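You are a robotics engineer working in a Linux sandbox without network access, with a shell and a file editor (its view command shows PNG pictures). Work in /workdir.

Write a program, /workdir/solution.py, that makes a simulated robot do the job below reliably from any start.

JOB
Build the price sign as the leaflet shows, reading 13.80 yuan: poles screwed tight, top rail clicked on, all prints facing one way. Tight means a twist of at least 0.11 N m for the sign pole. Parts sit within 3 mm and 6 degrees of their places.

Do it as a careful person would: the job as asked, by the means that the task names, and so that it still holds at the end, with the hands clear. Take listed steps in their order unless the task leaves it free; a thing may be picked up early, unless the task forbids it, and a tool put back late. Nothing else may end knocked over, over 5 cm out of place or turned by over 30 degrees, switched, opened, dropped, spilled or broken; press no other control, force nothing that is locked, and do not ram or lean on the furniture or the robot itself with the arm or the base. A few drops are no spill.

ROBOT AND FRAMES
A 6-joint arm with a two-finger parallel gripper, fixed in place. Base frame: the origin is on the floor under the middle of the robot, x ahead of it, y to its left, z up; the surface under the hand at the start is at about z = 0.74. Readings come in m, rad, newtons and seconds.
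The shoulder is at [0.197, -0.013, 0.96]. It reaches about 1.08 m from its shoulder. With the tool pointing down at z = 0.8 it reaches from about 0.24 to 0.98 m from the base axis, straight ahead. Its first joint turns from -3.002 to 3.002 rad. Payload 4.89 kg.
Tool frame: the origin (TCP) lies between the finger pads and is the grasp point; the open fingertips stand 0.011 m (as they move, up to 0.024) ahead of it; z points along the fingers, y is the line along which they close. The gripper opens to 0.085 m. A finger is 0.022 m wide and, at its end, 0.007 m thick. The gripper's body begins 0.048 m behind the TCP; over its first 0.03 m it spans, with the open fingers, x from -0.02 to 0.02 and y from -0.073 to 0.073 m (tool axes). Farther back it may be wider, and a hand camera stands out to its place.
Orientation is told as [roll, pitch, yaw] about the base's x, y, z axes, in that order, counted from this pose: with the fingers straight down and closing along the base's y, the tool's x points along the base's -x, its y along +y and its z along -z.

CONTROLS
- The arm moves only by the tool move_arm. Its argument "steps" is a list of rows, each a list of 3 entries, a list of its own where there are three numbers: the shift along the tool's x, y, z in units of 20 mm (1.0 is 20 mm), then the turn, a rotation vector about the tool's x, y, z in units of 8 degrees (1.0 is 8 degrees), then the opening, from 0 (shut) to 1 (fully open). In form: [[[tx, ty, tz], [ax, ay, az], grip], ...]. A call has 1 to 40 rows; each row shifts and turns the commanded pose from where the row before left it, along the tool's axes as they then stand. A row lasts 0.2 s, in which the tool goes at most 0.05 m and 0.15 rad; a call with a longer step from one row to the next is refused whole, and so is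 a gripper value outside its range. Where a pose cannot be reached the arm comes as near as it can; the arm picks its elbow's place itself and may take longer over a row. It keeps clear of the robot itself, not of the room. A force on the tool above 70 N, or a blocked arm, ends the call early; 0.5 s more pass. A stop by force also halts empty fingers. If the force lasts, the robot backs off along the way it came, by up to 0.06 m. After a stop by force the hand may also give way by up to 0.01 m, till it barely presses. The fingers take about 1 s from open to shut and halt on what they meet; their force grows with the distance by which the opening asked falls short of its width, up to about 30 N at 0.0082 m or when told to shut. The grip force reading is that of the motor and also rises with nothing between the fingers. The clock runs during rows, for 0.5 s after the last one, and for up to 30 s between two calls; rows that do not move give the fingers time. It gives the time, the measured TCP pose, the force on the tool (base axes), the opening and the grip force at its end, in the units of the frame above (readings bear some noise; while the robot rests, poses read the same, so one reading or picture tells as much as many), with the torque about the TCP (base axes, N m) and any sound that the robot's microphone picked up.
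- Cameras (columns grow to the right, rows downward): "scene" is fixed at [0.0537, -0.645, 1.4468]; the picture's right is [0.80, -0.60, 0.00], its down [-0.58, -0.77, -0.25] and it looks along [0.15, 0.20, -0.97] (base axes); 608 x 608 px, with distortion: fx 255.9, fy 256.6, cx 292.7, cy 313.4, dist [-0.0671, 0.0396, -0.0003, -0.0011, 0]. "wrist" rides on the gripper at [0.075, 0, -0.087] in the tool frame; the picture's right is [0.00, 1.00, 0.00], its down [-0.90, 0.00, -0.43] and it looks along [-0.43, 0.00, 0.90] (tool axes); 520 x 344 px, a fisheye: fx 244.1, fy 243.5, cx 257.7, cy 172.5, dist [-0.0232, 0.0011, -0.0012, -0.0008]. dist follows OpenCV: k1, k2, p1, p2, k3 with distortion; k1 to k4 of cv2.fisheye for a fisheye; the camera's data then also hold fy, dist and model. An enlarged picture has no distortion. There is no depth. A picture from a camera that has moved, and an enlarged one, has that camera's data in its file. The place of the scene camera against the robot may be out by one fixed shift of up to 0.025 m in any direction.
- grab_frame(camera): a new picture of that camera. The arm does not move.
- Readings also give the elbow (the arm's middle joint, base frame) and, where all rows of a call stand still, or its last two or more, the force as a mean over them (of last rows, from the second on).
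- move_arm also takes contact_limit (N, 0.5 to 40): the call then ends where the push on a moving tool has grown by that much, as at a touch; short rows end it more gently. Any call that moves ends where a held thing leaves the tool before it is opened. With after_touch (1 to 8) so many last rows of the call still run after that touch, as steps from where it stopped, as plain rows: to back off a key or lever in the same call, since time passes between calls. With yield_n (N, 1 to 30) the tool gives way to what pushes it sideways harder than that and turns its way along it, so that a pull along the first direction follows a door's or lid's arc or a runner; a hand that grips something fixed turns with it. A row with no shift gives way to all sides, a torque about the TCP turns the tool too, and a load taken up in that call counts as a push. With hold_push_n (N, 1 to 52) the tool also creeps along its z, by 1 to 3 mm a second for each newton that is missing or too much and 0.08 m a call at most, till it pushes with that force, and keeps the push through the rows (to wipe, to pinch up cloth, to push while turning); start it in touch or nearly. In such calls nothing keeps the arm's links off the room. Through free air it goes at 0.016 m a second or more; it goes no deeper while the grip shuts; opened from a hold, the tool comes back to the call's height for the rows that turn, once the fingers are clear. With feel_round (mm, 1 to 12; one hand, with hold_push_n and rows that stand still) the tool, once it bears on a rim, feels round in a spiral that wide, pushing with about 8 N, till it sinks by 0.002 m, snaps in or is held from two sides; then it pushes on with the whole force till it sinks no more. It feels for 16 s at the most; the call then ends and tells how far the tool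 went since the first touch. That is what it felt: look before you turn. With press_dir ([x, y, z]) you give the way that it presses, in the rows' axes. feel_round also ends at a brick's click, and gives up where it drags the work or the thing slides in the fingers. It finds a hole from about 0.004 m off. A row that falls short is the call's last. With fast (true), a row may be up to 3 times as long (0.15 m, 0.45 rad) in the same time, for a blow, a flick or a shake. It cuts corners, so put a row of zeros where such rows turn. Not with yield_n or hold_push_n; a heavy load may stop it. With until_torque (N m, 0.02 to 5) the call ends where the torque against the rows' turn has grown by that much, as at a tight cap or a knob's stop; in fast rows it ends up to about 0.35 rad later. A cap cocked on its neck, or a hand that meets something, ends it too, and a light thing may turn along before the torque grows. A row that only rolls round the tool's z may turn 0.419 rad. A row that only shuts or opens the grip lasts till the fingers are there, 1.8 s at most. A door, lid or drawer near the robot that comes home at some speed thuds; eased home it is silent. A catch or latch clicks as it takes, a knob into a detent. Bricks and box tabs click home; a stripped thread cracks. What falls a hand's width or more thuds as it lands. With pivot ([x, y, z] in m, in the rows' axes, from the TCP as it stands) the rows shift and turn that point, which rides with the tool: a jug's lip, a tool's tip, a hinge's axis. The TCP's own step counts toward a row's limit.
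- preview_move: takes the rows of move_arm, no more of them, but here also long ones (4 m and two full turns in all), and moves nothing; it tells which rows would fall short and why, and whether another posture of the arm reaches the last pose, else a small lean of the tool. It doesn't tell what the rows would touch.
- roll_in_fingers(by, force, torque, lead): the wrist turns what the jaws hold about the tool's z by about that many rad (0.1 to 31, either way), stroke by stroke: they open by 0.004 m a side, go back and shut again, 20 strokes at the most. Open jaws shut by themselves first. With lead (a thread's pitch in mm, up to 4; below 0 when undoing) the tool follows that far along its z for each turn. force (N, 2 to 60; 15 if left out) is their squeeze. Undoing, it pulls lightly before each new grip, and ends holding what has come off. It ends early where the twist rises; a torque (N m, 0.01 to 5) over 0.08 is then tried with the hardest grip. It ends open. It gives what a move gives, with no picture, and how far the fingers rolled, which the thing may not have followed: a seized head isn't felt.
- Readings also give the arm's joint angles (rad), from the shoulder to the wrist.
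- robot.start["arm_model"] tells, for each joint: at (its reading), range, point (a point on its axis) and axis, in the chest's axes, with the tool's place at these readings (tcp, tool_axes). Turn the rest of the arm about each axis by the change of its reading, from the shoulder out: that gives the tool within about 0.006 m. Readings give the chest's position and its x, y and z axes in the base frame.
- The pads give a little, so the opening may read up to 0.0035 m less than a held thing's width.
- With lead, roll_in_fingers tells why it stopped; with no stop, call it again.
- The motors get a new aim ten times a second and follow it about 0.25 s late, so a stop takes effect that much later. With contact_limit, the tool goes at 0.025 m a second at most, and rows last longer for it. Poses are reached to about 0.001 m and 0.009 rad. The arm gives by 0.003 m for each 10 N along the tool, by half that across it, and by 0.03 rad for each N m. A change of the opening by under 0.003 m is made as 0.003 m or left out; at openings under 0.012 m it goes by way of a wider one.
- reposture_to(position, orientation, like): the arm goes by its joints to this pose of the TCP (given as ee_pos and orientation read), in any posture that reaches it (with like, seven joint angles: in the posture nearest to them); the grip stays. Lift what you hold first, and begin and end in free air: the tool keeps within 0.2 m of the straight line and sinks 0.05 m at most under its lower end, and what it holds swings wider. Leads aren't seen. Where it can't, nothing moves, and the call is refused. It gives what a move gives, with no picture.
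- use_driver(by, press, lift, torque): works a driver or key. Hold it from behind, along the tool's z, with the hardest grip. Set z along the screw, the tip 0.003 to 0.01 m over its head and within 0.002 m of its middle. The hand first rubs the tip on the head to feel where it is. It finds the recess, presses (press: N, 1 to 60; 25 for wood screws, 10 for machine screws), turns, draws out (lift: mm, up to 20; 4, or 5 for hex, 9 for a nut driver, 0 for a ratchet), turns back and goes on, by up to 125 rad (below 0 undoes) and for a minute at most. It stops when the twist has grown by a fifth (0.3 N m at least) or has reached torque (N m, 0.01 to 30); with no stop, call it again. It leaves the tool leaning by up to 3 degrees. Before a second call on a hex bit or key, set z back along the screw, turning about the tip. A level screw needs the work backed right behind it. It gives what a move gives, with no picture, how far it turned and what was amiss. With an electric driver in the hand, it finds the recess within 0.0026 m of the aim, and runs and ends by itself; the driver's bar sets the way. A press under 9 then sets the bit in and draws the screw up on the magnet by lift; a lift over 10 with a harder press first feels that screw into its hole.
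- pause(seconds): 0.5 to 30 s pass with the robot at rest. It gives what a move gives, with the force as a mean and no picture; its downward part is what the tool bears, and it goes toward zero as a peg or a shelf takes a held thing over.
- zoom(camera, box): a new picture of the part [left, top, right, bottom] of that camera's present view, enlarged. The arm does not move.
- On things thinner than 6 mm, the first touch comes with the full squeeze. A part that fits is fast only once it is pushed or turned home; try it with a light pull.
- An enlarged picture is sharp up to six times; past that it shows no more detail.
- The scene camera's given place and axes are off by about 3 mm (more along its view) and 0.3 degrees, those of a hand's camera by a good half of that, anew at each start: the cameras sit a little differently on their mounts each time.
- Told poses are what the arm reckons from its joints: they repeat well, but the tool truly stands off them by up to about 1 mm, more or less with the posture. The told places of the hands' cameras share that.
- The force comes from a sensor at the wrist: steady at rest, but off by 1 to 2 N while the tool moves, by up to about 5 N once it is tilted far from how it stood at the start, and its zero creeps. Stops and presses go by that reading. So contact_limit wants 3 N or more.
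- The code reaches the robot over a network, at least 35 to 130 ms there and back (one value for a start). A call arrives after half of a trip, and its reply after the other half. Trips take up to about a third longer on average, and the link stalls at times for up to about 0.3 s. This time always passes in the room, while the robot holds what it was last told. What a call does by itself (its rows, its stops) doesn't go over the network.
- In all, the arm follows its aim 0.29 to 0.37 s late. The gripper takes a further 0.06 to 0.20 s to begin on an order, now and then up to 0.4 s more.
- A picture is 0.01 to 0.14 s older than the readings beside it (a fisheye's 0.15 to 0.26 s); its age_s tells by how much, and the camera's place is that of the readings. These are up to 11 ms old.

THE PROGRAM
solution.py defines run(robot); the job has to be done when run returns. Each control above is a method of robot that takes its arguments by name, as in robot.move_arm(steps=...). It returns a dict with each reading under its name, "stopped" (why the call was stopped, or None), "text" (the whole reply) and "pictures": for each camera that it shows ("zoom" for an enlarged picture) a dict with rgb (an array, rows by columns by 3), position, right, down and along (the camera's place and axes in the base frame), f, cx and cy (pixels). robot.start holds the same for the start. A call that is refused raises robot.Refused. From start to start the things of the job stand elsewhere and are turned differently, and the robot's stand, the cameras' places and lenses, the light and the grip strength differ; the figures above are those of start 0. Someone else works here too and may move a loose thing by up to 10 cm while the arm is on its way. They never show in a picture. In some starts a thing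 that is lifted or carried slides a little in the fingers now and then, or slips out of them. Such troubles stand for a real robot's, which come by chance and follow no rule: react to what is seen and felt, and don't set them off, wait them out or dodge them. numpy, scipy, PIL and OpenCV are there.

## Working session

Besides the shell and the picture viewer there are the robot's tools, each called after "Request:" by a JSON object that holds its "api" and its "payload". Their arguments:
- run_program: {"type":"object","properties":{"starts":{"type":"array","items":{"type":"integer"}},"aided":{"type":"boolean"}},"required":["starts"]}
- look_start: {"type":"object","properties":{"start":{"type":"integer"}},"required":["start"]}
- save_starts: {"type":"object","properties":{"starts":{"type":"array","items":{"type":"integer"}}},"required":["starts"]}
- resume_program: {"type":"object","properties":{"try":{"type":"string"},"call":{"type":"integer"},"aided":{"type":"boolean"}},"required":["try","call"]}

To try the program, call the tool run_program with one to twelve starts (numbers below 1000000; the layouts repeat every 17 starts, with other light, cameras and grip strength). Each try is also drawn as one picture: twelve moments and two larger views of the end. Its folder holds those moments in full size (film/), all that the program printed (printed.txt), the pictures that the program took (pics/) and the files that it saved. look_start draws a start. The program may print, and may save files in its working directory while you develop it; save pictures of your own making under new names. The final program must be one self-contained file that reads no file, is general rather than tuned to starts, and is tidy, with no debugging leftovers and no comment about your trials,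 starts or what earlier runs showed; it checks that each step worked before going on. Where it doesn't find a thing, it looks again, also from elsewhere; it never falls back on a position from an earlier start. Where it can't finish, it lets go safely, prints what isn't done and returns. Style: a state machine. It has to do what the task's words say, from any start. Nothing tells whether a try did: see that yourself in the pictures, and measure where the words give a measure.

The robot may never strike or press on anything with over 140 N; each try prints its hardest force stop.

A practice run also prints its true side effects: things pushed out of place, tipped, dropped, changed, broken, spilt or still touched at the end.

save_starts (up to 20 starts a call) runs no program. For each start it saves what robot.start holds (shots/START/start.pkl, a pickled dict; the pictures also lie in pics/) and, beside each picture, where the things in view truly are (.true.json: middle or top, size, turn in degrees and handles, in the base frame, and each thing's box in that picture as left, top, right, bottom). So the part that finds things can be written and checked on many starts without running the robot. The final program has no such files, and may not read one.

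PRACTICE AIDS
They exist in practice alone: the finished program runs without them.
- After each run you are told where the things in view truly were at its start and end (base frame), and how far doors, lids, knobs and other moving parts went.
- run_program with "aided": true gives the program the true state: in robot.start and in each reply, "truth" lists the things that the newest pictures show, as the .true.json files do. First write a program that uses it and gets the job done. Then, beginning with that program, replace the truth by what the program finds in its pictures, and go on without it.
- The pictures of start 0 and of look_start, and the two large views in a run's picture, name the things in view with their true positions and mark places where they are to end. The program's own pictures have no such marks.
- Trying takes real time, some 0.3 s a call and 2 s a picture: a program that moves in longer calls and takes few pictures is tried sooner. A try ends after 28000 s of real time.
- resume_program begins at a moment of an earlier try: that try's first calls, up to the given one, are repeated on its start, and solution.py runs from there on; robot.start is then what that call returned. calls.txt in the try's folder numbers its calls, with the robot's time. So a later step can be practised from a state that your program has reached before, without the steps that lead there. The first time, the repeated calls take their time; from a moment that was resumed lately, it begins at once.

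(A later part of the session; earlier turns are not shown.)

```bash
cd /workdir; cat src/k_hand.py
```

```text
# ---------------------------------------------------------------- taking and placing

class Hand:
    """Picks parts up and puts them in place, under the eye of the wrist camera.

    While the fingers are among things, way_out is the pose to draw back to and opening the one that has room there.
    """

    LIFT = 0.045

    def __init__(self, scene):
        self.scene, self.arm, self.eyes = scene, scene.arm, scene.eyes
        self.part, self.grasp = None, None
        self.way_out, self.opening = None, Arm.WIDEST

    def come_to(self, T):
        obstacles = self.scene.obstacles()
        q = obstacles.posture(T)
        if q is None or not self.scene.go([q], obstacles):
            raise Trouble("there is no clear way to where the hand should go")

    def approach(self, part, hold):
        """Bring the open fingers round a part, looking once more on the way."""
        arm, G = self.arm, hold.grasp.G
        part.T = hold.T
        arm.grip(hold.opening)
        self.come_to(part.T @ G @ pose(p=-Hold.BACK * EZ))
        view = self.eyes.close(part.corners, 0.012)
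        give = np.array([1.2 * MM, 1.2 * MM, 0.5 * MM, DEG, DEG, 1.5 * DEG])
        fit = Fit(part.shape, part.T, [view], give, pose(None, part.middle), self.scene.others(part), 4 * MM)
        if not trusted(fit):
            raise Trouble(f"the {part.name} is no longer where it was")
        self.scene.shift(part, fit.T)
        self.way_out, self.opening = arm.aim, hold.opening
        arm.move(part.T @ G @ pose(p=-0.03 * EZ))
        if not arm.line(part.T @ G, 0.005, contact_limit=7) and apart(arm.aim, part.T @ G)[0] > 2.5 * MM:
            raise Trouble(f"the fingers met something on the way to the {part.name}")

    def grip(self, part, hold):
        arm = self.arm
        self.approach(part, hold)
        arm.grip(0)
        self.part, self.grasp = part, hold.grasp
        if not self.holding or arm.gap > hold.grasp.width + 3 * MM:
            self.part = None
            raise Trouble(f"the fingers did not close on the {part.name}")
        arm.load = Thing(part.shape, inv(arm.aim) @ part.T)
        part.on, part.absent = None, True

    @property
    def holding(self):
        return self.part is not None and self.arm.gap > max(1.5 * MM, self.grasp.width - 5 * MM)

    def lift(self):
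        """Raise the held part, on a slant if something hangs over it."""
        arm, obstacles = self.arm, self.scene.obstacles()

        def room(way):
            tools = [shifted(arm.aim, way * s) for s in np.linspace(0.1, 1, 10)]
            if obstacles.straight(arm.aim, tools[-1]) is None:
                return -1.0
            return min(min(obstacles.hand(T, arm.gap), obstacles.blocks(T @ arm.load.T, *arm.load.shape.blocks, table=False))
                       for T in tools)

        way = self.LIFT * EZ
        if room(way) < -MM:
            ways = [way] + [way + r * level(k * math.pi / 4) for r in (0.015, 0.035) for k in range(8)]
            way = max(ways, key=lambda w: min(room(w), 3 * MM) - 0.04 * np.linalg.norm(w[:2]))
        self.way_out = shifted(arm.aim, way)
        arm.move(self.way_out, 0.008)
        self.way_out = None

    def inspect(self, more=()):
        """See how the part sits in the fingers; more is a set of points to be had in the same picture."""
        arm, load, others = self.arm, self.arm.load, self.scene.others()
        corners = apply(arm.aim @ load.T, load.shape.corners)

        def fitted(view, slide, swing, give):
            pads = view.tool @ at(0, 0, 12)
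            down = -pads[2, :3] * (1, 0, 1)
            move = pose(turn(EY * swing * DEG), (down * slide[0] + np.cross(down, EY) * slide[1]) * MM)
            give = (give * MM, 0.4 * MM, give * MM, 0.5 * DEG, 2 * give * DEG, 0.5 * DEG)
            return Fit(load.shape, pads @ move @ inv(pads) @ view.tool @ load.T, [view], give, pads, others, 5 * MM)

        for margin, slides, swings in ((0.015, ((0, 0), (7, 0), (14, 0), (3, 6), (3, -6)), (0, 9, -9, 20, -20)),
                                       (0.05, ((0, 0), (10, 0)), (32, -32, 46, -46, 60, -60, 75, -75, 90, -90))):
            view = self.eyes.close(np.vstack([corners, *more]), margin)
            view.load = []
            fit = fitted(view, (0, 0), 0, 1.5)
            if fit.share < 0.85 or fit.firm < 0.75:
                fits = [fitted(view, slide, swing, 4) for slide in slides for swing in swings]
                fit = max([fit] + fits, key=lambda f: (f.merit + f.firm + 0.12 * (f is fit)) * min(1, f.count / 20))
            if trusted(fit):
                load.T = inv(view.tool) @ fit.T
                view.load = [Thing(load.shape, fit.T)]
                return view
        raise Trouble(f"the {self.part.name} is not in the fingers as it should be")

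    def tool_for(self, T, up=0.0):
        return shifted(T, up * EZ) @ inv(self.arm.load.T)

    def peek(self, place, up):
        """The tool pose near the hover from which the camera sees most of the carrier round the place."""
        arm, obstacles, hover, carrier = self.arm, self.scene.obstacles(), self.tool_for(place.T, up), place.carrier
        pts = apply(carrier.T, carrier.shape.samples[0])
        pts = pts[np.linalg.norm(pts - place.T[:3, 3], axis=1) < max(0.05, self.part.shape.radius)]
        best, lens = (-np.inf, hover), self.eyes.lens
        for r, a in [(0, 0)] + list(itertools.product((0.03, 0.055), np.arange(8) * math.pi / 4)):
            tool = shifted(hover, r * level(a + heading(hover[:3, 1])))
            way = obstacles.straight(hover, tool)
            if way and (r == 0 or min(obstacles.room(q, arm.gap, arm.load) for q in way) > 3 * MM):
                eye = tool @ self.eyes.mount
                screens = [Thing(hand_shape(round(arm.gap / MM)), tool), Thing(arm.load.shape, tool @ arm.load.T), carrier]
                seen = ~hidden(eye[:3, 3], pts, screens) & lens.within(lens.pixels(apply(inv(eye), pts)))
                best = max(best, (math.sqrt(seen.mean()) - 2 * r, tool), key=lambda b: b[0])
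        return best[1], pts

    def line_up(self, place):
        """Hold the part over its place, a little aside if it would hide it, and see both in one picture."""
        carrier, up = place.carrier, place.entry + 0.014
        if carrier is None:
            self.arm.move(self.tool_for(place.T, up))
            self.inspect()
            return
        tool, pts = self.peek(place, up)
        self.arm.move(tool)
        view = self.inspect([pts])
        give = np.array([MM, MM, 0.5 * MM, 0.3 * DEG, 0.3 * DEG, 0.5 * DEG])
        fit = Fit(carrier.shape, carrier.T, [view], give, pose(None, carrier.middle), self.scene.others(carrier), 4 * MM)
        if trusted(fit):
            self.scene.shift(carrier, fit.T)
        elif fit.expected > 25:
            raise Trouble(f"the {carrier.name} is no longer where it was")

    def height(self, place):
        return float((self.arm.pose @ self.arm.load.T)[2, 3] - place.T[2, 3])

    def lower(self, place):
        """Let the held part down; where it stays on a rim, press, then feel round. True once it stands on the bottom."""
        arm = self.arm
        for way in ({}, {"feel_round": 3}, None):
            touched = not arm.line(shifted(arm.aim, -(self.height(place) + place.rest) * EZ), 0.002, contact_limit=4)
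            if self.height(place) < place.rest or place.carrier is None or way is None:
                return place.carrier is None or touched and self.height(place) < place.rest
            arm.press(8, **way)

    def seat(self, place):
        """Bring the held part to a place and into it."""
        arm = self.arm
        self.come_to(self.tool_for(place.T, place.entry + 0.03))
        for _ in range(3):
            self.line_up(place)
            slid, swung = apart(inv(arm.load.T), self.grasp.G)
            if slid > 6 * MM or swung > 12 * DEG:
                raise Trouble(f"the {self.part.name} has shifted in the fingers")
            self.way_out = self.tool_for(place.T, place.entry + 0.02)
            arm.move(self.tool_for(place.T, place.entry + 0.012))
            arm.move(self.tool_for(place.T, place.entry + 0.005), 0.004)
            if self.lower(place):
                return
            arm.move(shifted(arm.aim, (place.entry + 0.012 - self.height(place)) * EZ), 0.005)
        raise Trouble(f"the {self.part.name} does not go into its place")

    def drag(self, part, hold, way):
        """Draw a part along a way with the shut fingertips on top of it."""
        arm, tool = self.arm, part.T @ hold.grasp.G
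        arm.grip(0)
        self.come_to(tool @ pose(p=-Hold.BACK * EZ))
        self.way_out, self.opening = arm.aim, 0
        arm.move(shifted(tool, 0.01 * EZ), 0.01)
        arm.line(shifted(tool, -0.004 * EZ), 0.002, contact_limit=4)
        arm.press(6, way)
        part.T, part.on, self.way_out = shifted(part.T, way), None, shifted(self.way_out, way)
        self.withdraw()

    def click(self):
        """Press the held part down, harder and harder. True once it has clicked."""
        for force in (20, 35, 52):
            if not self.arm.clicked:
                self.arm.press(force)
        return self.arm.clicked

    def let_go(self, opening, on=None):
        """Open the fingers and draw them back."""
        arm, part = self.arm, self.part
        part.T, part.on, part.absent = arm.aim @ arm.load.T, on, False
        self.part = arm.load = None
        self.way_out, self.opening = arm.aim @ pose(p=-Hold.BACK * EZ), opening
        self.withdraw()

    def withdraw(self):
        """Get the hand out from among the things, with the part if it holds one."""
        arm, way_out = self.arm, self.way_out
        if self.part is not None and not self.holding:
            part, T = self.part, arm.aim @ arm.load.T
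            part.T = shifted(T, min(0.0, 0.012 - lowest(part.shape, T)) * EZ)
            self.part = arm.load = None
        elif self.part is None and way_out is not None:
            arm.grip(self.opening)
        self.way_out = None
        if way_out is not None:
            arm.move(way_out, 0.01)

    def set_aside(self):
        """Lay the held part down on a bare spot by touch, however it sits in the fingers."""
        arm, part = self.arm, self.part
        obstacles, high = self.scene.obstacles(), 2 * part.shape.radius + 0.03
        tools = (pose(turn(EZ * k * math.pi / 3) @ arm.aim[:3, :3], spot + high * EZ)
                 for spot in self.scene.bare_spots(part.shape.radius + 0.08, arm.aim[:3, 3])[:12] for k in (0, 1, -1, 2, -2, 3))
        ways = (obstacles.straight(T, shifted(T, (0.02 - high) * EZ)) for T in tools)
        if self.scene.go((way[0] for way in ways if way), obstacles):
            high = arm.aim[2, 3] - TABLE
        arm.line(shifted(arm.aim, (0.02 - high) * EZ), 0.005, contact_limit=5)
        self.let_go(min(Arm.WIDEST, arm.gap + 0.02))
        part.absent = True
```

```bash
cd /workdir; cat src/j_grasps.py
```

```text
# ---------------------------------------------------------------- where to take hold

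class Grasp:
    """A way to hold a shape: the TCP's pose in the shape's axes. Rough grasps only serve to move it elsewhere."""

    def __init__(self, G, width, cost, rough):
        self.G, self.width, self.cost, self.rough = G, width, cost, rough


def grasp_fan(tip, closing, ahead, width, tilts, cost=0.0, rough=False):
    """Grasps with the fingertips at a point (mm), the fingers leaning from ahead about the closing line."""
    for tilt, side in itertools.product(tilts, (1, -1)):
        z = turn(closing * tilt * DEG) @ ahead
        G = pose(axes(z, side * closing), np.multiply(tip, MM) - z * finger_tip(width * MM))
        yield Grasp(G, width * MM, cost + 0.02 * abs(tilt - tilts[0]), rough)


def camera_low(grasps, dip):
    """The grasps, preferring those at which the camera's side dips enough for it to see the part's lower end."""
    return (Grasp(g.G, g.width, 6 * abs(g.G[2, 0] + dip), g.rough) for g in grasps)


def edge_grasps(point, closing, thickness, width):
    """Rough grasps by the edges of a plate that lies on either face, the fingers just clear of the table."""
    for up, tilt, side in itertools.product((EY, -EY), (30, -30, 42, -42, 0), (1, -1)):
        z = turn(closing * tilt * DEG) @ -up
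        tip = point + up * (6.5 - thickness / 2) + 5.25 * z - 5.75 * np.sign(tilt) * np.cross(z, closing)
        yield Grasp(pose(axes(z, side * closing), tip * MM - z * finger_tip(width * MM)), width * MM, 3, True)


@functools.lru_cache(maxsize=None)
def grasps_of(shape):
    leans, slants = (0, 15, -15, 30, -30, 45, -45), (45, 35, 55, 25, 65)
    fans = []
    if shape is POLE:
        fans += [grasp_fan((0, 0, 38), EY, -EZ, 21.6, (0,))]
        fans += [grasp_fan((-3, 0, z), EY, -EZ, 21.6, (50, 60, 40, 70, 30), 1 + abs(z - 42) / 10)
                 for z in (42, 32, 52, 62)]
        fans += [grasp_fan((-5, 0, z), EY, EX * -1, 21.6, (0, 20, -20, 40, -40), 3 + abs(z - 36) / 30, True)
                 for z in (36, 24, 48, 12, 60, 4, 68)]
        fans += [grasp_fan(5 * level(a * DEG) + 35 * EZ, EZ, -level(a * DEG), 70, (0,), 6, True) for a in (0, 35, -35)]
    elif shape is FRAME:
        fans += [grasp_fan((-5.1, 6.55, 30), EY, -EZ, 4.1, leans)]
        fans += [grasp_fan((x, 0.6, 30), EY, -EZ, 16, leans, abs(x) / 25) for x in (20.5, -25.6)]
        fans += [grasp_fan((x, 0.6, 30), EY, -EZ, 16, leans, 3, True) for x in (-66.6, 66.6)]
        for x in (-115, 115):
            fans += [grasp_fan((x, 0, 50), EY, -EZ, 15.8, leans + (60, -60), 5, True)]
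            fans += [grasp_fan((x, -2 * s, 67), EX, -EZ, 13.9, np.multiply(slants, -s), 6, True) for s in (-1, 1)]
        fans += [grasp_fan((20.5, 7 * s, 27.8), EZ, s * EY, 55.6, leans[:5], 4, True) for s in (-1, 1)]
    elif shape is TILE:
        fans += [grasp_fan((0, 0, 43), EY, -EZ, 8, leans[:3]), grasp_fan((0, 0, 46), EY, -EZ, 8, leans)]
        fans += [grasp_fan((0, 0, 34), EY, -EZ, 8, (45, -45, 60, -60), 3, True)]
        fans += [edge_grasps((0, 0, z), EX, 8, 36) for z in (36, 22)] + [edge_grasps((0, 0, 29), EZ, 8, 58)]
    elif shape is RAIL:
        fans += [grasp_fan((0, 0, 12), EY, -EZ, 12.2, (0,))]
        fans += [grasp_fan((x, 0, 3), EY, -EZ, 22, leans, 2 + abs(x) / 40, True) for x in (0, -50, 50, -100)]
        fans += [grasp_fan((92, -3 * s, 22), EX, -EZ, 18, np.multiply(slants, -s), 3, True) for s in (-1, 1)]
        fans += [grasp_fan((x, 6 * s, 11.9), EZ, s * EY, 23.8, leans[:5], 2 + abs(x) / 40, True)
                 for x in (0, -50, 45, -90) for s in (-1, 1)]
    elif shape is CARD:
        fans += [camera_low(grasp_fan((0, 0, 36), EY, -EZ, 4, leans), 0.26)]
        fans += [grasp_fan((x, 0, 36), EY, -EZ, 4, np.multiply(slants, np.sign(x)), 3, True) for x in (-45, 45)]
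        fans += [edge_grasps((x, 0, 30), EZ, 4, 60) for x in (-40, 0, 40)]
    elif shape is STAR:
        fans += [camera_low(grasp_fan((0, 0, 52), EY, -EZ, 4, leans), 0.55)]
        fans += [edge_grasps((0, 0, 57.8), turn(EY * a * DEG) @ EX, 5.4, 58) for a in (0, 30, -30)]

    def clears_the_part(grasp):
        pts = apply(inv(grasp.G), shape.skin)
        blocks = hand_shape(round(grasp.width / MM) + 6).blocks
        return all(box_distance(pts + back * EZ, *blocks) > 0.5 * MM and
                   box_distance(pts + back * EZ, *HAND_CAMERA) > 4 * MM for back in (0, 0.01, 0.025))

    return [g for g in itertools.chain(*fans) if clears_the_part(g)]


def twins(shape, T):
    """The poses at which a shape stands exactly as it does at T."""
    if shape is POLE and abs(T[2, 2]) < 0.7:
        lying = pose(axes(T[:3, 2], np.cross(T[:3, 2], EZ)), T[:3, 3])
        return [lying @ flat(0, 0, 0, roll * DEG) for roll in (0, 15, -15, 30, -30)]
    count = {POLE: 16, BASE: 2}.get(shape, 1)
    return [T @ flat(0, 0, 0, k * 2 * math.pi / count) for k in range(count)]


class Hold:
    """A grasp at one pose of the part, with the opening that has room there and what speaks against it."""

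    BACK = 0.045

    def __init__(self, obstacles, grasp, T, lift):
        self.grasp, self.T, self.cost = grasp, T, None
        tool = T @ grasp.G
        before = shifted(tool, -self.BACK * tool[:3, 2])
        q = obstacles.posture(tool)
        if q is None or tool[2, 2] > -0.25:
            return
        ways = obstacles.straight(before, tool), obstacles.straight(tool, shifted(tool, lift * EZ))
        if None in ways:
            return
        links = min(obstacles.arm(q) for q in (ways[0][0], q, ways[1][-1]))
        if links < 6 * MM or obstacles.hand(tool, grasp.width) < 0.4 * MM:
            return
        for play in (9, 5, 2.5):
            self.opening = min(Arm.WIDEST, grasp.width + 2 * play * MM)
            room = min(obstacles.hand(between(tool, before, s), self.opening) for s in (0, 0.2, 0.5, 1))
            if room > (2 if play > 5 else 1) * MM:
                qs = np.array(ways[0] + ways[1])
                slack = min(qs[:, 2].min() - 0.3, (obstacles.kin.limits[5, 1] - np.abs(qs[:, 5])).min())
                self.cost = (1.5 * (1 + tool[2, 2]) + (9 - play) / 4 + rise(room, 4 * MM, 0) + rise(links, 0.025, 0)
                             + rise(slack, 0.4, 0) + 0.1 * abs(q[5]) + 0.5 * abs(q[4] - math.pi / 2))
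                return


def holds(obstacles, grasps, poses, lift):
    """For each grasp that can be had at one of the poses, the best hold."""
    best = {}
    for grasp, T in itertools.product(grasps, poses):
        hold = Hold(obstacles, grasp, T, lift)
        if hold.cost is not None and (grasp not in best or hold.cost < best[grasp].cost):
            best[grasp] = hold
    return best


def rests(scene, part, obstacles):
    """Places where a part may be set down on its way, to be gripped anew."""
    shape, home, places, spots = part.shape, part.home, [], []
    for spin, roll in itertools.product((0, 180) if home else (), (0, 90, -90) if shape is CARD else (0,)):
        T = pose(turn(EZ * spin * DEG) @ turn(EY * roll * DEG)) @ pose(p=-shape.middle)
        places.append(home.at(home.T @ shifted(T, -apply(T, shape.corners)[:, 2].min() * EZ)))
    for spot in scene.bare_spots(shape.radius + 0.06, part.middle):
        if len(spots) < 3 and all(np.linalg.norm(spot - other) > 0.12 for other in spots):
            spots.append(spot)
    rolls = {POLE: (90,), FRAME: (0, 96, -96), RAIL: (0, 90, -90), TILE: (0, 90, -90)}.get(shape, (90, -90))
    for spot, roll, k in itertools.product(spots, rolls, range(8)):
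        T = pose(scene.table.T[:3, :3] @ turn(EZ * k * math.pi / 4) @ turn(EX * roll * DEG), spot) @ pose(p=-shape.middle)
        T = shifted(T, -lowest(shape, T) * EZ)
        if obstacles.blocks(T, *shape.blocks, table=False) > 0.02 and scene.table.depth(apply(T, shape.corners)).min() > 0.02:
            places.append(Place(None, T))
    return places


def next_leg(scene, part, goals, here, shunned):
    """The hold to take here and the place and hold to go to: one of the goals, or else the best rest on the way there.

    None if no series of holds leads there.
    """
    obstacles, grasps = scene.obstacles(part), list(dict.fromkeys([*grasps_of(part.shape), *here]))

    def holds_at(place, choice):
        return holds(obstacles, choice, twins(part.shape, place.T), place.entry + 0.03)

    def best_leg(start, targets):
        legs = [(rest + g.cost + shunned[g] + (start[g].cost if start[g] else 0) + there[g].cost, start[g], place, there[g])
                for rest, place, there in targets for g in start if g in there]
        return min(legs, key=lambda leg: leg[0], default=None)

    stops = None
    targets = [(0.0, goal, holds_at(goal, [g for g in grasps if not g.rough or goal.carrier is None])) for goal in goals]
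    for _ in range(3 if here else 0):
        leg = best_leg(here, targets)
        if leg is not None:
            return leg[1:]
        stops = stops or [(place, holds_at(place, grasps)) for place in rests(scene, part, obstacles)]
        onward = [(best_leg(there, targets), place, there) for place, there in stops]
        targets = [(leg[0], place, there) for leg, place, there in onward if leg is not None]
    return None


def drags(obstacles, table, part):
    """Ways to draw a part into the open with the shut fingertips on top of it, best first: the hold and the shift."""
    shape, pts, touches = part.shape, apply(part.T, part.shape.skin), []
    k = (shape.high - shape.low).argmax()
    for aside in (0, 0.3, -0.3):
        aim = part.middle + aside * (shape.high - shape.low)[k] * part.T[:3, k]
        top = pts[(pts[:, 2] - np.linalg.norm((pts - aim)[:, :2], axis=1)).argmax()]
        fans = (grasp_fan(top / MM, level(a * math.pi / 6), -EZ, 0, (0, 25, -25, 45, -45), 6 * abs(aside)) for a in range(6))
        touches += [Grasp(inv(part.T) @ g.G, 0, g.cost, True) for g in itertools.chain(*fans)]
    here = sorted(holds(obstacles, touches, [part.T], 0.01).values(), key=lambda hold: hold.cost + hold.grasp.cost)

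    def gain(way):
        path = [shifted(part.T, s * way + MM * EZ) for s in (0, 0.2, 0.4, 0.7, 1)]
        rooms = [min(obstacles.blocks(T, *shape.blocks, table=False), table.depth(apply(T, shape.corners)).min()) for T in path]
        return rooms[-1] + 0.3 * rooms[1] + 3 * min(min(rooms[1:]) - min(rooms[0], 0), 0)

    for way in sorted((0.05 * level(a * math.pi / 8) for a in range(16)), key=gain, reverse=True)[:6]:
        for hold in here:
            if all(Hold(obstacles, hold.grasp, shifted(part.T, s * way), 0.01).cost is not None for s in (0.3, 0.6, 1)):
                yield hold, way
                break
```

```bash
cd /workdir; cat src/i_scene.py src/g_eyes.py
```

```text
# ---------------------------------------------------------------- the things on the table

class Part(Thing):
    """A named thing: on is the part that carries it, home its place in a holder, legend what is printed on it.

    It is absent while it is in the hand or has to be searched for.
    """

    def __init__(self, name, shape, T, on=None):
        super().__init__(shape, T)
        self.name, self.on = name, on
        self.home, self.legend, self.absent = None, None, False

    @property
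    def corners(self):
        return apply(self.T, self.shape.corners)

    def rides(self, other):
        return self.on is not None and (self.on is other or self.on.rides(other))


class Place:
    """Where a part is set down: a pose in the axes of a carrier, or in the base frame if there is none.

    The part meets the place's rim at entry (mm) above it, and is in once it has sunk to within rest (mm) of it.
    """

    def __init__(self, carrier, offset, entry=0.0, rest=4.0):
        self.carrier, self.offset, self.entry, self.rest = carrier, offset, entry * MM, rest * MM

    @property
    def T(self):
        return self.offset if self.carrier is None else self.carrier.T @ self.offset

    def at(self, T):
        """The same place, for the part at another pose."""
        return Place(self.carrier, self.offset @ inv(self.T) @ T, self.entry / MM, self.rest / MM)


def at(*mm):
    return pose(None, np.multiply(mm, MM))


def trusted(fit):
    return fit.share > (0.45 if fit.shape.colour == "grey" else 0.55) and fit.count >= 15


def fit_part(part, guess, views, others, shift=5.0, angle=8.0, reach=6.0):
    """Fit a part from a guess that may be off by so many mm and degrees. Plates are known to lie level."""
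    tilt = 0.2 if part.shape in (BASE, STAND, TILE_HOLDER, CARD_HOLDER) else angle
    give = np.array([shift * MM, shift * MM, 0.6 * shift * MM, tilt * DEG, tilt * DEG, angle * DEG])
    return Fit(part.shape, guess, views, give, pose(None, apply(guess, part.shape.middle)), others, reach * MM)


def lowest(shape, T):
    """How far a shape's lowest point is above the table."""
    return float(apply(T, shape.hulls[0])[:, 2].min() - TABLE)


def grounded(shape, T, eye):
    """A pose that was seen from an eye, laid true on the table if it nearly is."""
    up, middle = T[2, :3], apply(T, shape.middle)
    R = T[:3, :3] @ turn(np.cross(unit(np.where(np.abs(up) < 3 * DEG, 0, up)), up))
    U, ray = pose(R, middle - R @ shape.middle), eye - middle
    return shifted(U, -lowest(shape, U) * ray / ray[2]) if lowest(shape, U) < 4 * MM else T


class Scene:
    """Where everything stands, kept up to date by looking."""

    def __init__(self, arm):
        self.arm, self.eyes = arm, Eyes(arm)
        self.parts, self.table = [], None
        self.inside = np.array([arm.kin.origin, arm.pose[:3, 3]])

    def named(self, name):
        return next(part for part in self.parts if part.name == name)

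    def others(self, *but):
        return [part for part in self.parts if part not in but and not part.absent]

    def obstacles(self, *but):
        return Obstacles(self.arm.kin, self.others(*but), self.table.walls)

    def shift(self, part, T):
        """Note a part's new pose; what it carries goes along."""
        for other in self.parts:
            if other.rides(part):
                other.T = T @ inv(part.T) @ other.T
        part.T = T

    def go(self, postures, obstacles=None):
        """Go to the first of the postures to which there is a clear way. False if there is none."""
        arm, obstacles = self.arm, obstacles or self.obstacles()
        for q in itertools.islice(postures, 12):
            for way in itertools.islice(obstacles.routes(arm.joints, q, max(arm.gap, arm.opening), arm.load), 25):
                legs = arm.blocked(way)
                if not any(leg[0] for leg in legs):
                    arm.travel(way)
                    return True
                if legs[-1][1]:
                    break
        return False

    def bare_spots(self, room, near):
        """Points of the table within easy reach, those with the room asked and close to near first."""
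        tree = self.obstacles().tree
        spots = [p for p in self.table.lattice(0.04) if 0.4 < np.linalg.norm((p - self.arm.kin.origin)[:2]) < 0.82]
        return sorted(spots, key=lambda p: 0.1 * np.linalg.norm(p - near) - min(tree.query(p)[0], self.table.depth(p), room))

    # ---- the first look round

    def glance(self):
        """Rise, and see roughly where the table is."""
        arm, views = self.arm, []
        arm.line(shifted(arm.aim, (TABLE + 0.46 - arm.aim[2, 3]) * EZ), 0.04)
        q = arm.joints
        for roll in sorted((-60 * DEG, 0, 60 * DEG), key=lambda a: abs(a - q[5])):
            arm.travel([np.append(q[:5], roll)])
            views.append(self.eyes.wide())
        self.table = Table(views, self.inside)
        return views

    def overview(self, pitch=0.37, lean=0.0):
        """Pictures of the whole table, from above everything that may stand on it."""
        high = Obstacles(self.arm.kin, [], self.table.walls + [(-EZ, -TABLE - 0.28)])
        ways, views = self.obstacles() if self.parts else high, []
        for centre in self.table.lattice(pitch):
            patch = centre + box_corners((-0.1, -0.1, 0), (0.1, 0.1, 0))
            if self.go(self.eyes.stances(high, patch, 0.52, lean * DEG), ways):
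                views.append(self.eyes.close(centre, 0.29))
        return views

    def discover(self, views):
        """Find all the things in pictures of the table, roughly."""
        self.parts, found = [], []
        for name, shape in INVENTORY:
            guesses = Evidence(views, shape.colour, found, self.table).search(shape, *self.table.extent)
            part, kit = Part(name, shape, np.eye(4)), KITS.get(shape, ())
            if shape is LEAFLET:
                guesses = guesses[:1]
            elif kit:
                tones = {s.colour: Evidence(views, s.colour, found, self.table) for _, s, _, _ in kit}
                guesses = [(U, (filled + np.mean([np.divide(*tones[s.colour].overlap(s, U @ at(*p)))
                                                  for _, s, p, _ in kit])) / 2)
                           for T, filled in guesses for U in (T, flipped(shape, T, EZ))]
            else:
                fits = [(fit_part(part, U, views, found), filled) for T, filled in guesses if filled > 0.15
                        for U in [T] + rivals(shape, T)]
                guesses = [(fit.T, 0.6 * fit.merit + 0.1 * filled) for fit, filled in fits if fit.count > 20]
            part.T, score = max(guesses, key=lambda guess: guess[1], default=(None, 0))
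            if score < 0.3:
                raise Trouble(f"the {name} is not to be seen")
            found.append(part)
            for name, s, p, depth in kit:
                found.append(Part(name, s, part.T @ at(*p), part))
                found[-1].home = Place(part, at(*p), depth, 6)
        self.parts = found

    def calibrate(self, views):
        """Correct the camera's place by pictures of the fingers, then the things' places by the views once more."""
        arm = self.arm
        for spot in self.bare_spots(0.2, arm.aim[:3, 3])[:24:8]:
            if self.go(self.eyes.stances(self.obstacles(), spot[None], 0.2, 25 * DEG)):
                pictures = []
                for gap in (arm.WIDEST, 0.045, 0.012):
                    arm.grip(gap)
                    tip, half = finger_tip(gap), gap / 2 + 0.007
                    pads = box_corners((-0.011, -half, tip - 0.038), (0.011, half, tip))
                    pictures.append(self.eyes.close(apply(arm.aim, pads), 0.005))
                if calibrate(pictures) > 0.6:
                    break
                self.eyes.camera.fix = np.eye(4)
        for part in self.parts:
            if part.on is None and part.shape is not LEAFLET:
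                fit = fit_part(part, part.T, views, self.others(part))
                if trusted(fit):
                    self.shift(part, fit.T)

    # ---- finding one part

    def look(self, parts, leans, margin):
        """Pictures of some parts, one for each lean; the first is taken from the printed side of the last part."""
        pts, obstacles, views = np.vstack([part.corners for part in parts]), self.obstacles(), []
        centre, last = (pts.min(0) + pts.max(0)) / 2, parts[-1]
        size = np.linalg.norm(pts - centre, axis=1).max() + margin
        printed = last.shape in (TILE, CARD, STAR) and abs(last.T[2, 1]) < 0.7 and not last.absent
        for lean in leans:
            side = heading(-last.T[:3, 1]) if printed and not views else None
            aims = np.vstack([last.corners, 2 * centre - last.corners[:1], 2 * centre - last.corners[-1:]])
            for extra in (0, 0.1, 0.25):
                stances = self.eyes.stances(obstacles, aims, 0.17 + 0.9 * size + extra, lean * DEG, views, parts, side)
                if self.go(stances, obstacles):
                    views.append(self.eyes.close(pts, margin))
                    break
            else:
                raise Trouble(f"the {last.name} cannot be looked at")
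        return views

    def guesses(self, part, views, lo, hi, loose):
        """Poses at which the views show something like the part, turned as little as may be from its last one."""
        others = [other for other in self.others(part) if not other.rides(part)]
        found = Evidence(views, part.shape.colour, others, self.table).search(part.shape, lo, hi, loose)
        return [min(lookalikes(part.shape, T), key=lambda U: apart(U, part.T)[1]) for T, filled in found if filled > 0.2]

    def settle(self, part, views):
        """True, with its pose made exact, if the views show the part near where it was believed."""
        others, shape = self.others(part), part.shape
        if part.on is None:
            fit = max((fit_part(part, T, views, others) for T in [part.T] + rivals(shape, part.T)), key=lambda f: f.merit)
        else:
            unmoved, fit = fit_part(part, part.T, views, others, 0.5, 0.5, 2), fit_part(part, part.T, views, others)
            fit = fit if fit.merit + fit.firm > unmoved.merit + unmoved.firm + (0.35 if shape is TILE else 0.12) else unmoved
        if fit.share < (0.6 if shape.colour == "grey" else 0.7):
            poses = self.guesses(part, views, part.corners.min(0) - 0.03, part.corners.max(0) + 0.03, shape in MOVED)
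            fits = [fit_part(part, U, views, others) for T in poses[:3] for U in [T] + rivals(shape, T)]
            fits += [fit_part(part, part.T @ at(x, 0, 6), views, others, reach=9) for x in (-6, 0, 6) if part.on is not None]
            fit = max([fit] + fits, key=lambda f: f.merit + 0.1 * (f is fit))
        if not trusted(fit):
            return False
        T = fit.T
        if shape in (TILE, CARD):
            legend, T = read(shape, T, views, others)
            if legend and part.legend not in (None, legend):
                return False
            part.legend = part.legend or legend
        if part.on is None and shape in MOVED:
            T = grounded(shape, T, np.mean([view.pose[:3, 3] for view in views], 0))
        self.shift(part, T)
        return True

    def measure(self, part):
        """Look at a part and its carrier from two sides. Gives those of them that are not where they were believed."""
        parts = [part] if part.on is None else [part.on, part]
        views = self.look(parts, (45, 20), 0.02)
        for thing in parts:
            if not self.settle(thing, views):
                return thing
        for tile in self.parts:
            if tile.shape is TILE and tile.on is parts[0] and tile.legend is None:
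                tile.legend, tile.T = read(TILE, tile.T, views, self.others(tile))
        return None

    def locate(self, part):
        """Make a part's pose exact; if it is not where it was believed, look farther and farther round."""
        if not part.absent:
            missing = self.measure(part)
            if missing not in (None, part):
                self.locate(missing)
                missing = self.measure(part)
            if missing is None:
                return
            if part.on is not None and any(other.rides(part) for other in self.parts):
                self.locate(part.on)
                self.measure(part)
                return
        last, part.on = part.T, None
        for attempt in range(3):
            self.shift(part, last)
            part.absent = True
            if attempt == 0:
                views, (lo, hi) = self.look([part], (15, 35, 35), 0.13), part.middle + np.array([[-0.25], [0.25]])
            else:
                views, (lo, hi) = self.overview(0.37, 25 * (attempt - 1)), self.table.extent
            for T in self.guesses(part, views, lo, hi, part.shape in MOVED)[:3]:
                self.shift(part, T)
                part.absent = False
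                if self.measure(part) is None:
                    return
        self.shift(part, last)
        part.absent = True
        raise Trouble(f"the {part.name} was not found")


# ---------------------------------------------------------------- looking

class Eyes:
    """The wrist camera, and the choice of places from which it looks."""

    def __init__(self, arm):
        self.arm, self.robot = arm, arm.robot
        self.camera = Camera()
        self.lens = View(self.robot.start["pictures"]["wrist"], self.camera)
        self.mounts = []
        self.mount = inv(arm.pose) @ self.lens.told

    def _view(self, picture):
        view = View(picture, self.camera)
        if len(self.mounts) < 8:
            self.mounts.append(inv(self.arm.pose) @ view.told)
            self.mount = between(self.mount, self.mounts[-1], 1 / len(self.mounts))
        view.tool, view.gap = view.told @ inv(self.mount), self.arm.gap
        self.arm.aim = between(self.arm.aim, view.tool, 0.6)
        view.hand = [Thing(hand_shape(round(view.gap / MM)), view.tool)]
        if self.arm.load is not None:
            view.load = [Thing(self.arm.load.shape, view.tool @ self.arm.load.T)]
        return view

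    def wide(self):
        self.arm.settle()
        return self._view(self.robot.grab_frame(camera="wrist")["pictures"]["wrist"])

    def close(self, pts, margin=0.01):
        """An enlarged picture of the space round some points."""
        self.arm.settle()
        pts = (np.atleast_2d(pts)[:, None] + margin * np.vstack([np.eye(3), -np.eye(3)])).reshape(-1, 3)
        c = apply(inv(self.arm.pose @ self.mount), pts)
        c[:, 2] = np.maximum(c[:, 2], 0.6 * np.linalg.norm(c[:, :2], axis=1))
        uv = np.clip(self.lens.pixels(c), 0, self.lens.size)
        lo = np.minimum(np.floor(uv.min(0)), self.lens.size - 20)
        hi = np.maximum(np.ceil(uv.max(0)), lo + 20)
        return self._view(self.robot.zoom(camera="wrist", box=[int(v) for v in (*lo, *hi)])["pictures"]["zoom"])

    def stances(self, obstacles, pts, distance, lean, unlike=(), but=(), side=None):
        """Postures from which the wrist camera sees the points, best first.

        lean is the wanted angle from the vertical and side, if given, the wanted heading from the points.
        """
        centre = (pts.min(0) + pts.max(0)) / 2
        now = self.arm.joints
        sight = pose(turn(EY * -14 * DEG), self.mount[:3, 3])
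        found = []
        for tilt, count in ((0, 1), (18, 6), (33, 10), (47, 12), (60, 12)):
            for az in np.arange(count) * 2 * math.pi / count:
                out = level(az) * math.sin(tilt * DEG) + EZ * math.cos(tilt * DEG)
                cost = abs(tilt * DEG - lean) * 4
                if side is not None:
                    cost += 3 * abs(wrap(az - side)) if tilt else 6
                for view in unlike:
                    cost += 5 * math.exp(-np.linalg.norm(unit(view.pose[:3, 3] - centre) - out) / 0.35)
                for spin in np.arange(8) * math.pi / 4:
                    T = pose(axes(-out, level(az + spin)), centre + out * distance) @ inv(sight)
                    q = obstacles.posture(T, 0.1)
                    if q is not None:
                        same = sum(math.exp(-apart(T, view.tool)[1] / 0.7) for view in unlike)
                        found.append((cost + 2 * same + 0.45 * np.abs(q - now) @ (2, 1, 1, 1, 1, 0.6), out, q))
        heap = [(cost, i, False) for i, (cost, _, _) in enumerate(found)]
        heapq.heapify(heap)
        while heap:
            cost, i, checked = heapq.heappop(heap)
            _, out, q = found[i]
            if checked:
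                yield q
            elif obstacles.room(q, self.arm.gap, self.arm.load) > 0.03:
                screens = [thing for thing in obstacles.things if thing not in but]
                heapq.heappush(heap, (cost + 12 * hidden(centre + out * distance, pts, screens).mean(), i, True))
```

```bash
cd /workdir; cat src/e_world.py src/f_arm.py src/c_parts.py
```

```text
# ---------------------------------------------------------------- what stands where, and paths round it

def box_distance(pts, lo, hi):
    """Least distance from the points to the boxes; below zero inside."""
    d = np.maximum(lo[None] - pts[:, None], pts[:, None] - hi[None])
    return float((np.sqrt(np.sum(np.maximum(d, 0) ** 2, 2)) + np.minimum(d.max(2), 0)).min())


def segment_distance(pts, a, b):
    s = np.clip((pts - a) @ (b - a) / ((b - a) @ (b - a)), 0, 1)
    return float(np.linalg.norm(pts - a - s[:, None] * (b - a), axis=1).min())


def hidden(eye, pts, things, by=4 * MM):
    """Which of the points the things hide from an eye."""
    rays = pts - eye
    dist = np.linalg.norm(rays, axis=1)
    rays /= dist[:, None]
    hit = np.zeros(len(pts), bool)
    for thing in things:
        to = thing.middle - eye
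        if np.linalg.norm(to - rays * (rays @ to)[:, None], axis=1).min() < thing.shape.radius:
            hit |= thing.cast(eye, rays)[0] < dist - by
    return hit


class Obstacles:
    """A snapshot of the things, the table and the walls, for asking how much room the arm has."""

    FAR = 0.04

    def __init__(self, kin, things, walls):
        self.kin, self.things, self.walls = kin, things, walls
        pts = np.vstack([apply(t.T, t.shape.skin) for t in things] + [np.zeros((1, 3))])
        self.pts, self.tree = pts, cKDTree(pts)

    def near(self, centre, radius):
        return self.pts[self.tree.query_ball_point(centre, radius + self.FAR)]

    def bounds(self, pts, radius=0.0, table=True):
        room = pts[:, 2].min() - TABLE if table else self.FAR + radius
        for normal, offset in self.walls:
            room = min(room, offset - (pts @ normal).max())
        return room - radius

    def blocks(self, T, lo, hi, table=True):
        """Room round boxes that stand at a pose."""
        room = min(self.FAR, self.bounds(apply(T, box_corners(lo, hi)), table=table))
        a, b = lo.min(0), hi.max(0)
        pts = apply(inv(T), self.near(apply(T, (a + b) / 2), np.linalg.norm(b - a) / 2))
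        pts = pts[np.all((pts > a - room) & (pts < b + room), 1)] if room > 0 else pts[:0]
        return min(room, box_distance(pts, lo, hi)) if len(pts) else room

    def arm(self, q):
        """Room round the links and the camera."""
        elbow, first, second, third, T = self.kin.chain(q)
        z, link, left = T[:3, 2], unit(third - second), unit(second - first)
        room = self.blocks(T, *HAND_CAMERA)
        for a, b, r in ((third + 0.1 * z, third - 0.02 * z, 0.042), (third, second - 0.025 * link, 0.043),
                        (second, first - 0.025 * left, 0.045), (first, elbow, 0.046)):
            room = min(room, self.bounds(np.array([a, b]), r))
            pts = self.near((a + b) / 2, np.linalg.norm(b - a) / 2 + r)
            if len(pts):
                room = min(room, segment_distance(pts, a, b) - r)
        return room

    def hand(self, T, gap):
        return self.blocks(T, *hand_shape(round(gap / MM)).blocks)

    def room(self, q, gap, load=None):
        """Room round arm, hand and load; load is a thing whose pose is given in tool axes."""
        T = self.kin.tool(q)
        room = min(self.arm(q), self.hand(T, gap))
        return room if load is None else min(room, self.blocks(T @ load.T, *load.shape.blocks))

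    def posture(self, T, slack=0.0):
        """Joint angles for a pose that the arm takes with ease, else None."""
        q = self.kin.joints(T)
        if q is None or q[2] < 0.3 + 2 * slack or not 0.4 + slack < q[4] < 2.52 - slack:
            return None
        if np.any(q < self.kin.limits[:, 0] + 0.06 + slack) or np.any(q > self.kin.limits[:, 1] - 0.06 - slack):
            return None
        return q if q[2] < 2.7 and -0.2 < q[3] < 4.4 else None

    def straight(self, A, B, slack=0.0):
        """Postures along a straight move, or None if the arm cannot follow it."""
        d, a = apart(A, B)
        n = int(max(d / 0.03, a / 0.25)) + 1
        qs = [self.posture(between(A, B, i / n), slack) for i in range(n + 1)]
        if any(q is None for q in qs) or np.abs(np.diff(qs, axis=0)).max() > 0.8:
            return None
        return qs

    def routes(self, start, goal, gap, load=None):
        """Lists of postures from start to goal, between which the joints may turn evenly without meeting anything."""
        ends = [self.room(q, gap, load) for q in (start, goal)]
        tools = [self.kin.tool(q) for q in (start, goal)]

        def raised(k, up, back):
            T = tools[k]
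            inward = -unit((T[:3, 3] - self.kin.origin) * (1, 1, 0))
            q = self.posture(shifted(T, up * EZ + back * inward))
            return q if q is not None and abs(q[5] - (start, goal)[k][5]) < 1.5 else None

        def clear(a, b, margin):
            d, angle = apart(self.kin.tool(a), self.kin.tool(b))
            n = int(max(d / 0.02, np.abs(b - a).max() / 0.12)) + 1
            for i in sorted(range(1, n + 1), key=lambda i: -(i & -i)):
                q = a + (b - a) * i / n
                T = self.kin.tool(q)
                need = margin
                for k in (0, 1):
                    d, angle = apart(T, tools[k])
                    need = min(need, ends[k] - MM + 0.2 * (d + 0.1 * angle))
                if self.room(q, gap, load) < need:
                    return False
            return True

        lifts = [(0, 0), (0.04, 0), (0.04, 0.04), (0.09, 0), (0.09, 0.06), (0.04, -0.12), (0.15, 0.05), (0.15, 0.14),
                 (0.09, -0.22), (0.22, 0.12), (0.22, 0.25), (0.3, 0.3)]
        for margin in (0.03, 0.012):
            if clear(start, goal, margin):
                yield [goal]
            ways = [[], []]
            for k, q in enumerate((start, goal)):
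                for up, back in lifts:
                    via = q if up == 0 else raised(k, up, back)
                    if via is not None and (up == 0 or clear(q, via, margin)):
                        ways[k].append((up + abs(back), via))
            for (m, a), (n, b) in sorted(itertools.product(*ways), key=lambda w: w[0][0] + w[1][0]):
                if m + n > 0 and clear(a, b, margin):
                    yield [a, b, goal]


# ---------------------------------------------------------------- the arm

class Trouble(Exception):
    """A step did not go as planned."""


class Arm:
    """The robot's moves, given as tool poses in the base frame. load is the held thing, posed in tool axes."""

    WIDEST = 0.085

    def __init__(self, robot):
        self.robot = robot
        self.kin = Kinematics(robot.start)
        self.reading = robot.start
        self.aim = self.pose
        self.opening = min(self.WIDEST, self.gap)
        self.settled, self.clicked = True, False
        self.load = None

    @property
    def pose(self):
        R = Rotation.from_euler("xyz", self.reading["orientation"]).as_matrix() @ DOWN
        return pose(R, self.reading["ee_pos"])

    @property
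    def joints(self):
        q = self.kin.joints(self.aim)
        return np.array(self.reading["joint angles"])[[0, 1, 3, 4, 5, 6]] if q is None else q

    @property
    def gap(self):
        return self.reading["finger_gap"]

    @property
    def force(self):
        return np.array(self.reading["ft_force"])

    def _heed(self, reading):
        self.reading, self.settled = reading, False
        self.clicked |= re.search("heard:.*(snap|click)", reading["text"]) is not None
        if "left the tool" in (reading["stopped"] or ""):
            self.aim = self.pose
            raise Trouble("the part slipped out of the fingers")

    def _rows(self, path):
        steps = [inv(A) @ B for A, B in zip([self.aim] + path, path)]
        return [[(step[:3, 3] / 0.02).tolist(), (turn_vector(step[:3, :3]) / (8 * DEG)).tolist(),
                 self.opening / self.WIDEST] for step in steps]

    def blocked(self, postures):
        """For each leg of a way through postures, whether the robot itself is in the way: (anywhere, at its end)."""
        qs, n = [self.joints] + list(postures), min(20, 39 // len(postures))
        path = [self.kin.tool(a + (b - a) * (i + 1) / n) for a, b in zip(qs, qs[1:]) for i in range(n)]
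        try:
            text = self.robot.preview_move(steps=self._rows(path))["text"]
        except self.robot.Refused:
            return [(True, False)] * len(postures)
        short = [int(row) - 1 for row in re.findall(r"\d+", text.split("(")[0])]
        return [(any(row // n == leg for row in short), (leg + 1) * n - 1 in short) for leg in range(len(postures))]

    def follow(self, path, **options):
        """Go through the poses, one row each. False if the arm was stopped or fell short."""
        for first in range(0, len(path), 40):
            piece = path[first:first + 40]
            rows, self.aim = self._rows(piece), piece[-1]
            self._heed(self.robot.move_arm(steps=rows, **options))
            if self.reading["stopped"] or "out of reach" in self.reading["text"] or apart(self.aim, self.pose)[0] > 0.012:
                self.aim = self.pose
                return False
        return True

    def line(self, T, step=0.02, **options):
        A, (d, a) = self.aim, apart(self.aim, T)
        n = int(max(d / step, a / 0.1)) + 1
        if self.follow([between(A, T, (i + 1) / n) for i in range(n)], **options):
            return True
        if "on the row's line" in self.reading["text"]:
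            self.aim = between(A, T, (self.pose - A)[:3, 3] @ (T - A)[:3, 3] / d ** 2)
        return False

    def move(self, T, step=0.02):
        """A straight move that must get through."""
        if not self.line(T, step):
            raise Trouble("the arm was stopped on its way")

    def travel(self, postures):
        """Go through postures, turning the joints evenly and easing in and out."""
        qs = [self.joints] + list(postures)
        fine = [qs[0]] + [a + (b - a) * i / 30 for a, b in zip(qs, qs[1:]) for i in range(1, 31)]
        tools = [self.kin.tool(q) for q in fine]
        steps = [apart(A, B) for A, B in zip(tools, tools[1:])]
        speed = 1.0 if self.load is None else 0.7
        length = np.cumsum([0] + [max(d / 0.042, a / 0.13) / speed + 1e-9 for d, a in steps])
        n = int(length[-1]) + 4
        pace = np.minimum(1, np.minimum(np.arange(1, n + 1), np.arange(n, 0, -1)) / 3)
        marks = np.cumsum(pace) / pace.sum() * length[-1]
        path = np.column_stack([np.interp(marks, length, column) for column in np.array(fine).T])
        if not self.follow([self.kin.tool(q) for q in path]):
            raise Trouble("the arm was stopped on its way")

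    def grip(self, opening):
        self.opening = float(np.clip(opening, 0, self.WIDEST))
        self.follow([self.aim] * 2)

    def press(self, force, way=(0, 0, 0), **options):
        """Push straight down with a force, sliding along a way if one is given, and ease off again."""
        down, rows = (-self.aim[2, :3]).tolist(), 5 + int(np.linalg.norm(way) / 0.0025)
        path = [shifted(self.aim, np.multiply(way, s)) for s in np.linspace(0, 1, rows)]
        self.follow(path, hold_push_n=force, press_dir=down, **options)
        self.follow([self.aim] * 5, hold_push_n=2, press_dir=down)
        self.aim = self.pose

    def screw(self, torque):
        """Screw in what stands between the fingers. True once the twist has risen to the torque."""
        self._heed(self.robot.roll_in_fingers(by=25, force=15, torque=torque, lead=1.25))
        self.aim, self.opening = self.pose, self.gap
        return "rose to the torque" in self.reading["text"]

    def unscrew(self):
        self._heed(self.robot.roll_in_fingers(by=-5, force=30, torque=0.5, lead=-1.25))
        self.aim, self.opening = self.pose, self.gap

    def settle(self):
        if not self.settled:
            self._heed(self.robot.pause(seconds=0.5))
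            self.settled = True


# Every part has x along the sign, its printed side towards -y, and its origin under its middle.
TABLE = 0.74
PRICE = "Y1380"
STUDS = (-70, 70)
SLOTS = (-87.1, -46.1, -5.1, 46.1, 87.1)
POCKETS = [(x, -40) for x in (-81, -27, 27, 81)] + [(x, 40) for x in (-54, 0, 54)]


def frame_shape():
    boxes = [(-122, 122, -14, 14, 0, 15.6, 0.3), (-108, 108, 4.5, 8.6, 15.6, 55.6, 0.8)]
    for s in (-1, 1):
        boxes += [(*sorted((s * 108.1, s * 122)), -7.9, 7.9, 15.6, 75.6, 0.3),
                  (*sorted((s * 102.4, s * 108.1)), -7.4, -4.5, 15.6, 55.6, 0.8),
                  (*sorted((s * 105.7, s * 108.1)), -4.5, 4.5, 15.6, 55.6, 0.8)]
    for x, web, lip in ((-66.6, 2, 5.1), (-25.6, 2, 5.1), (20.5, 7, 10.1), (66.6, 2, 5.1)):
        boxes += [(x - web, x + web, -4.5, 4.5, 15.6, 55.6, 0.8), (x - lip, x + lip, -7.4, -4.5, 15.6, 55.6, 0.8)]
    return Shape("red", boxes, [(x, 0, 3.5, 75.6, 84, 1.5) for x in (-115, 115)])


def rail_shape():
    boxes = [(-122, 122, -11, 11, 0, 10.8, 0.3), (-106.5, 63, 2.6, 6.1, 10.8, 23.8, 0.8),
             (-106.5, 63, -6.1, -2.6, 10.8, 23.8, 0.8), (-106.5, -102.5, -2.6, 2.6, 10.8, 23.8, 0.8),
             (59, 63, -2.6, 2.6, 10.8, 23.8, 0.8)]
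    return Shape("red", boxes, [(92, 0, 9, 10.8, 30.7, 0.3)],
                 [(92, 0, 5.1, 30.7), (-115, 0, 4.1, 10.8), (115, 0, 4.1, 10.8)])


def star_shape():
    a, r = np.arange(24) * math.pi / 12, np.tile((31, 23), 12)
    return Shape("orange", rods=[(0, 0, 4, 0, 36, 0.5)], step=2,
                 plate=(np.column_stack([r * np.cos(a), 57.8 + r * np.sin(a)]), 2))


def stacked(below, above, z):
    """Two shapes as one, the second standing z (mm) higher."""
    heights = {"boxes": (0, 0, 0, 0, z, z, 0), "rods": (0, 0, 0, z, z, 0), "rings": (0, 0, 0, z)}
    return Shape(below.colour, **{kind: np.vstack([getattr(below, kind) / MM, getattr(above, kind) / MM + lift])
                                  for kind, lift in heights.items()})


def pocket(x, y, long, wide, top):
    return [(x - long - 4, x + long + 4, y + s * (wide + 1.5) - 1.5, y + s * (wide + 1.5) + 1.5, 12, top, 0.8)
            for s in (-1, 1)] + [(x + s * (long + 2) - 2, x + s * (long + 2) + 2, y - wide, y + wide, 12, top, 0.8)
                                 for s in (-1, 1)]


@functools.lru_cache(maxsize=None)
def hand_shape(gap_mm):
    """The gripper with its camera, in tool axes."""
    g, tip = gap_mm / 2, finger_tip(gap_mm * MM) / MM
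    steps = [(6.8, g, g + 7, tip - 1.3, tip), (9.3, g, g + 7, tip - 3.8, tip - 1.3),
             (11, g, g + 7, tip - 38, tip - 3.8), (9, g + 7, g + 13, tip - 40, tip - 9),
             (15, g, g + 34, tip - 58, tip - 38), (20, 0.7 * g, max(g + 34, 0.6 * g + 50), tip - 75, tip - 56),
             (20, 0, 0.3 * g + 63, -105, -48)]
    boxes = [(-x, x, *sorted((s * y0, s * y1)), z0, z1, 0) for x, y0, y1, z0, z1 in steps for s in (-1, 1)]
    boxes += [(-38, 38, -38, 38, -150, -78, 0), (-58, -38, -18, 18, -127, -80, 0)]
    return Shape("hand", boxes, step=30)


def finger_tip(gap):
    """How far the fingertips stand ahead of the TCP at an opening."""
    return math.sqrt(0.0575 ** 2 - (gap / 2 - 0.0055) ** 2) - 0.033


BASE = Shape("grey", [(-105, 105, -45, 45, 0, 12, 2.0)], [(x, 0, 4, 12, 24, 1.7) for x in STUDS], dim=8)
STAND = Shape("grey", [(-105, 105, -45, 45, 0, 12, 2.0)],
              [rod for x in STUDS for rod in ((x, 0, 10.8, 12, 82, 0.3), (x, 0, 4.1, 82, 96, 1.0))], dim=8)
POLE = Shape("grey", rods=[(0, 0, 10.8, 0, 70, 0.3), (0, 0, 4.1, 70, 84, 1.0)], rings=[(0, 0, 10.8, 15)], step=2)
FRAME = frame_shape()
TILE = Shape("yellow", [(-18, 18, -4, 4, 0, 58, 1.0)], step=2)
RAIL = rail_shape()
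CLOSED_FRAME = stacked(FRAME, RAIL, 75.6)
CARD = Shape("grey", [(-80, 80, -2, 2, 0, 60, 0.2)])
STAR = star_shape()
TILE_HOLDER = Shape("wood", [(-115, 115, -60, 60, 0, 12, 1.0)]
                    + [b for x, y in POCKETS for b in pocket(x, y, 19.5, 5.5, 28)])
CARD_HOLDER = Shape("wood", [(-135, 135, -45, 45, 0, 12, 1.0)] + pocket(-40, 25, 81.5, 3.5, 24),
                    [(90, -12, 10.5, 12, 32, 0.5), (-100, -23, 3.5, 12, 22, 0.5), (-30, -23, 3.5, 12, 22, 0.5)])
LEAFLET = Shape("paper", [(-212, 212, -99 + 0.5 * z, 99 - 0.18 * z, z, z + 19, 0) for z in range(0, 266, 19)], step=10)
HAND_CAMERA = (np.array([[0.036, -0.016, -0.135]]), np.array([[0.104, 0.016, -0.08]]))

# What the holders carry: name, shape, place, depth of the pocket.
KITS = {TILE_HOLDER: [("tile", TILE, (x, y, 12), 16) for x, y in POCKETS],
        CARD_HOLDER: [("name card", CARD, (-40, 25, 12), 12), ("starburst", STAR, (90, -12, 12), 20)]}
MOVED = (POLE, FRAME, TILE, RAIL, CARD, STAR)
INVENTORY = [("leaflet", LEAFLET), ("tile holder", TILE_HOLDER), ("card holder", CARD_HOLDER), ("frame", FRAME),
             ("top rail", RAIL), ("base", BASE), ("pole", POLE), ("pole", POLE)]
```

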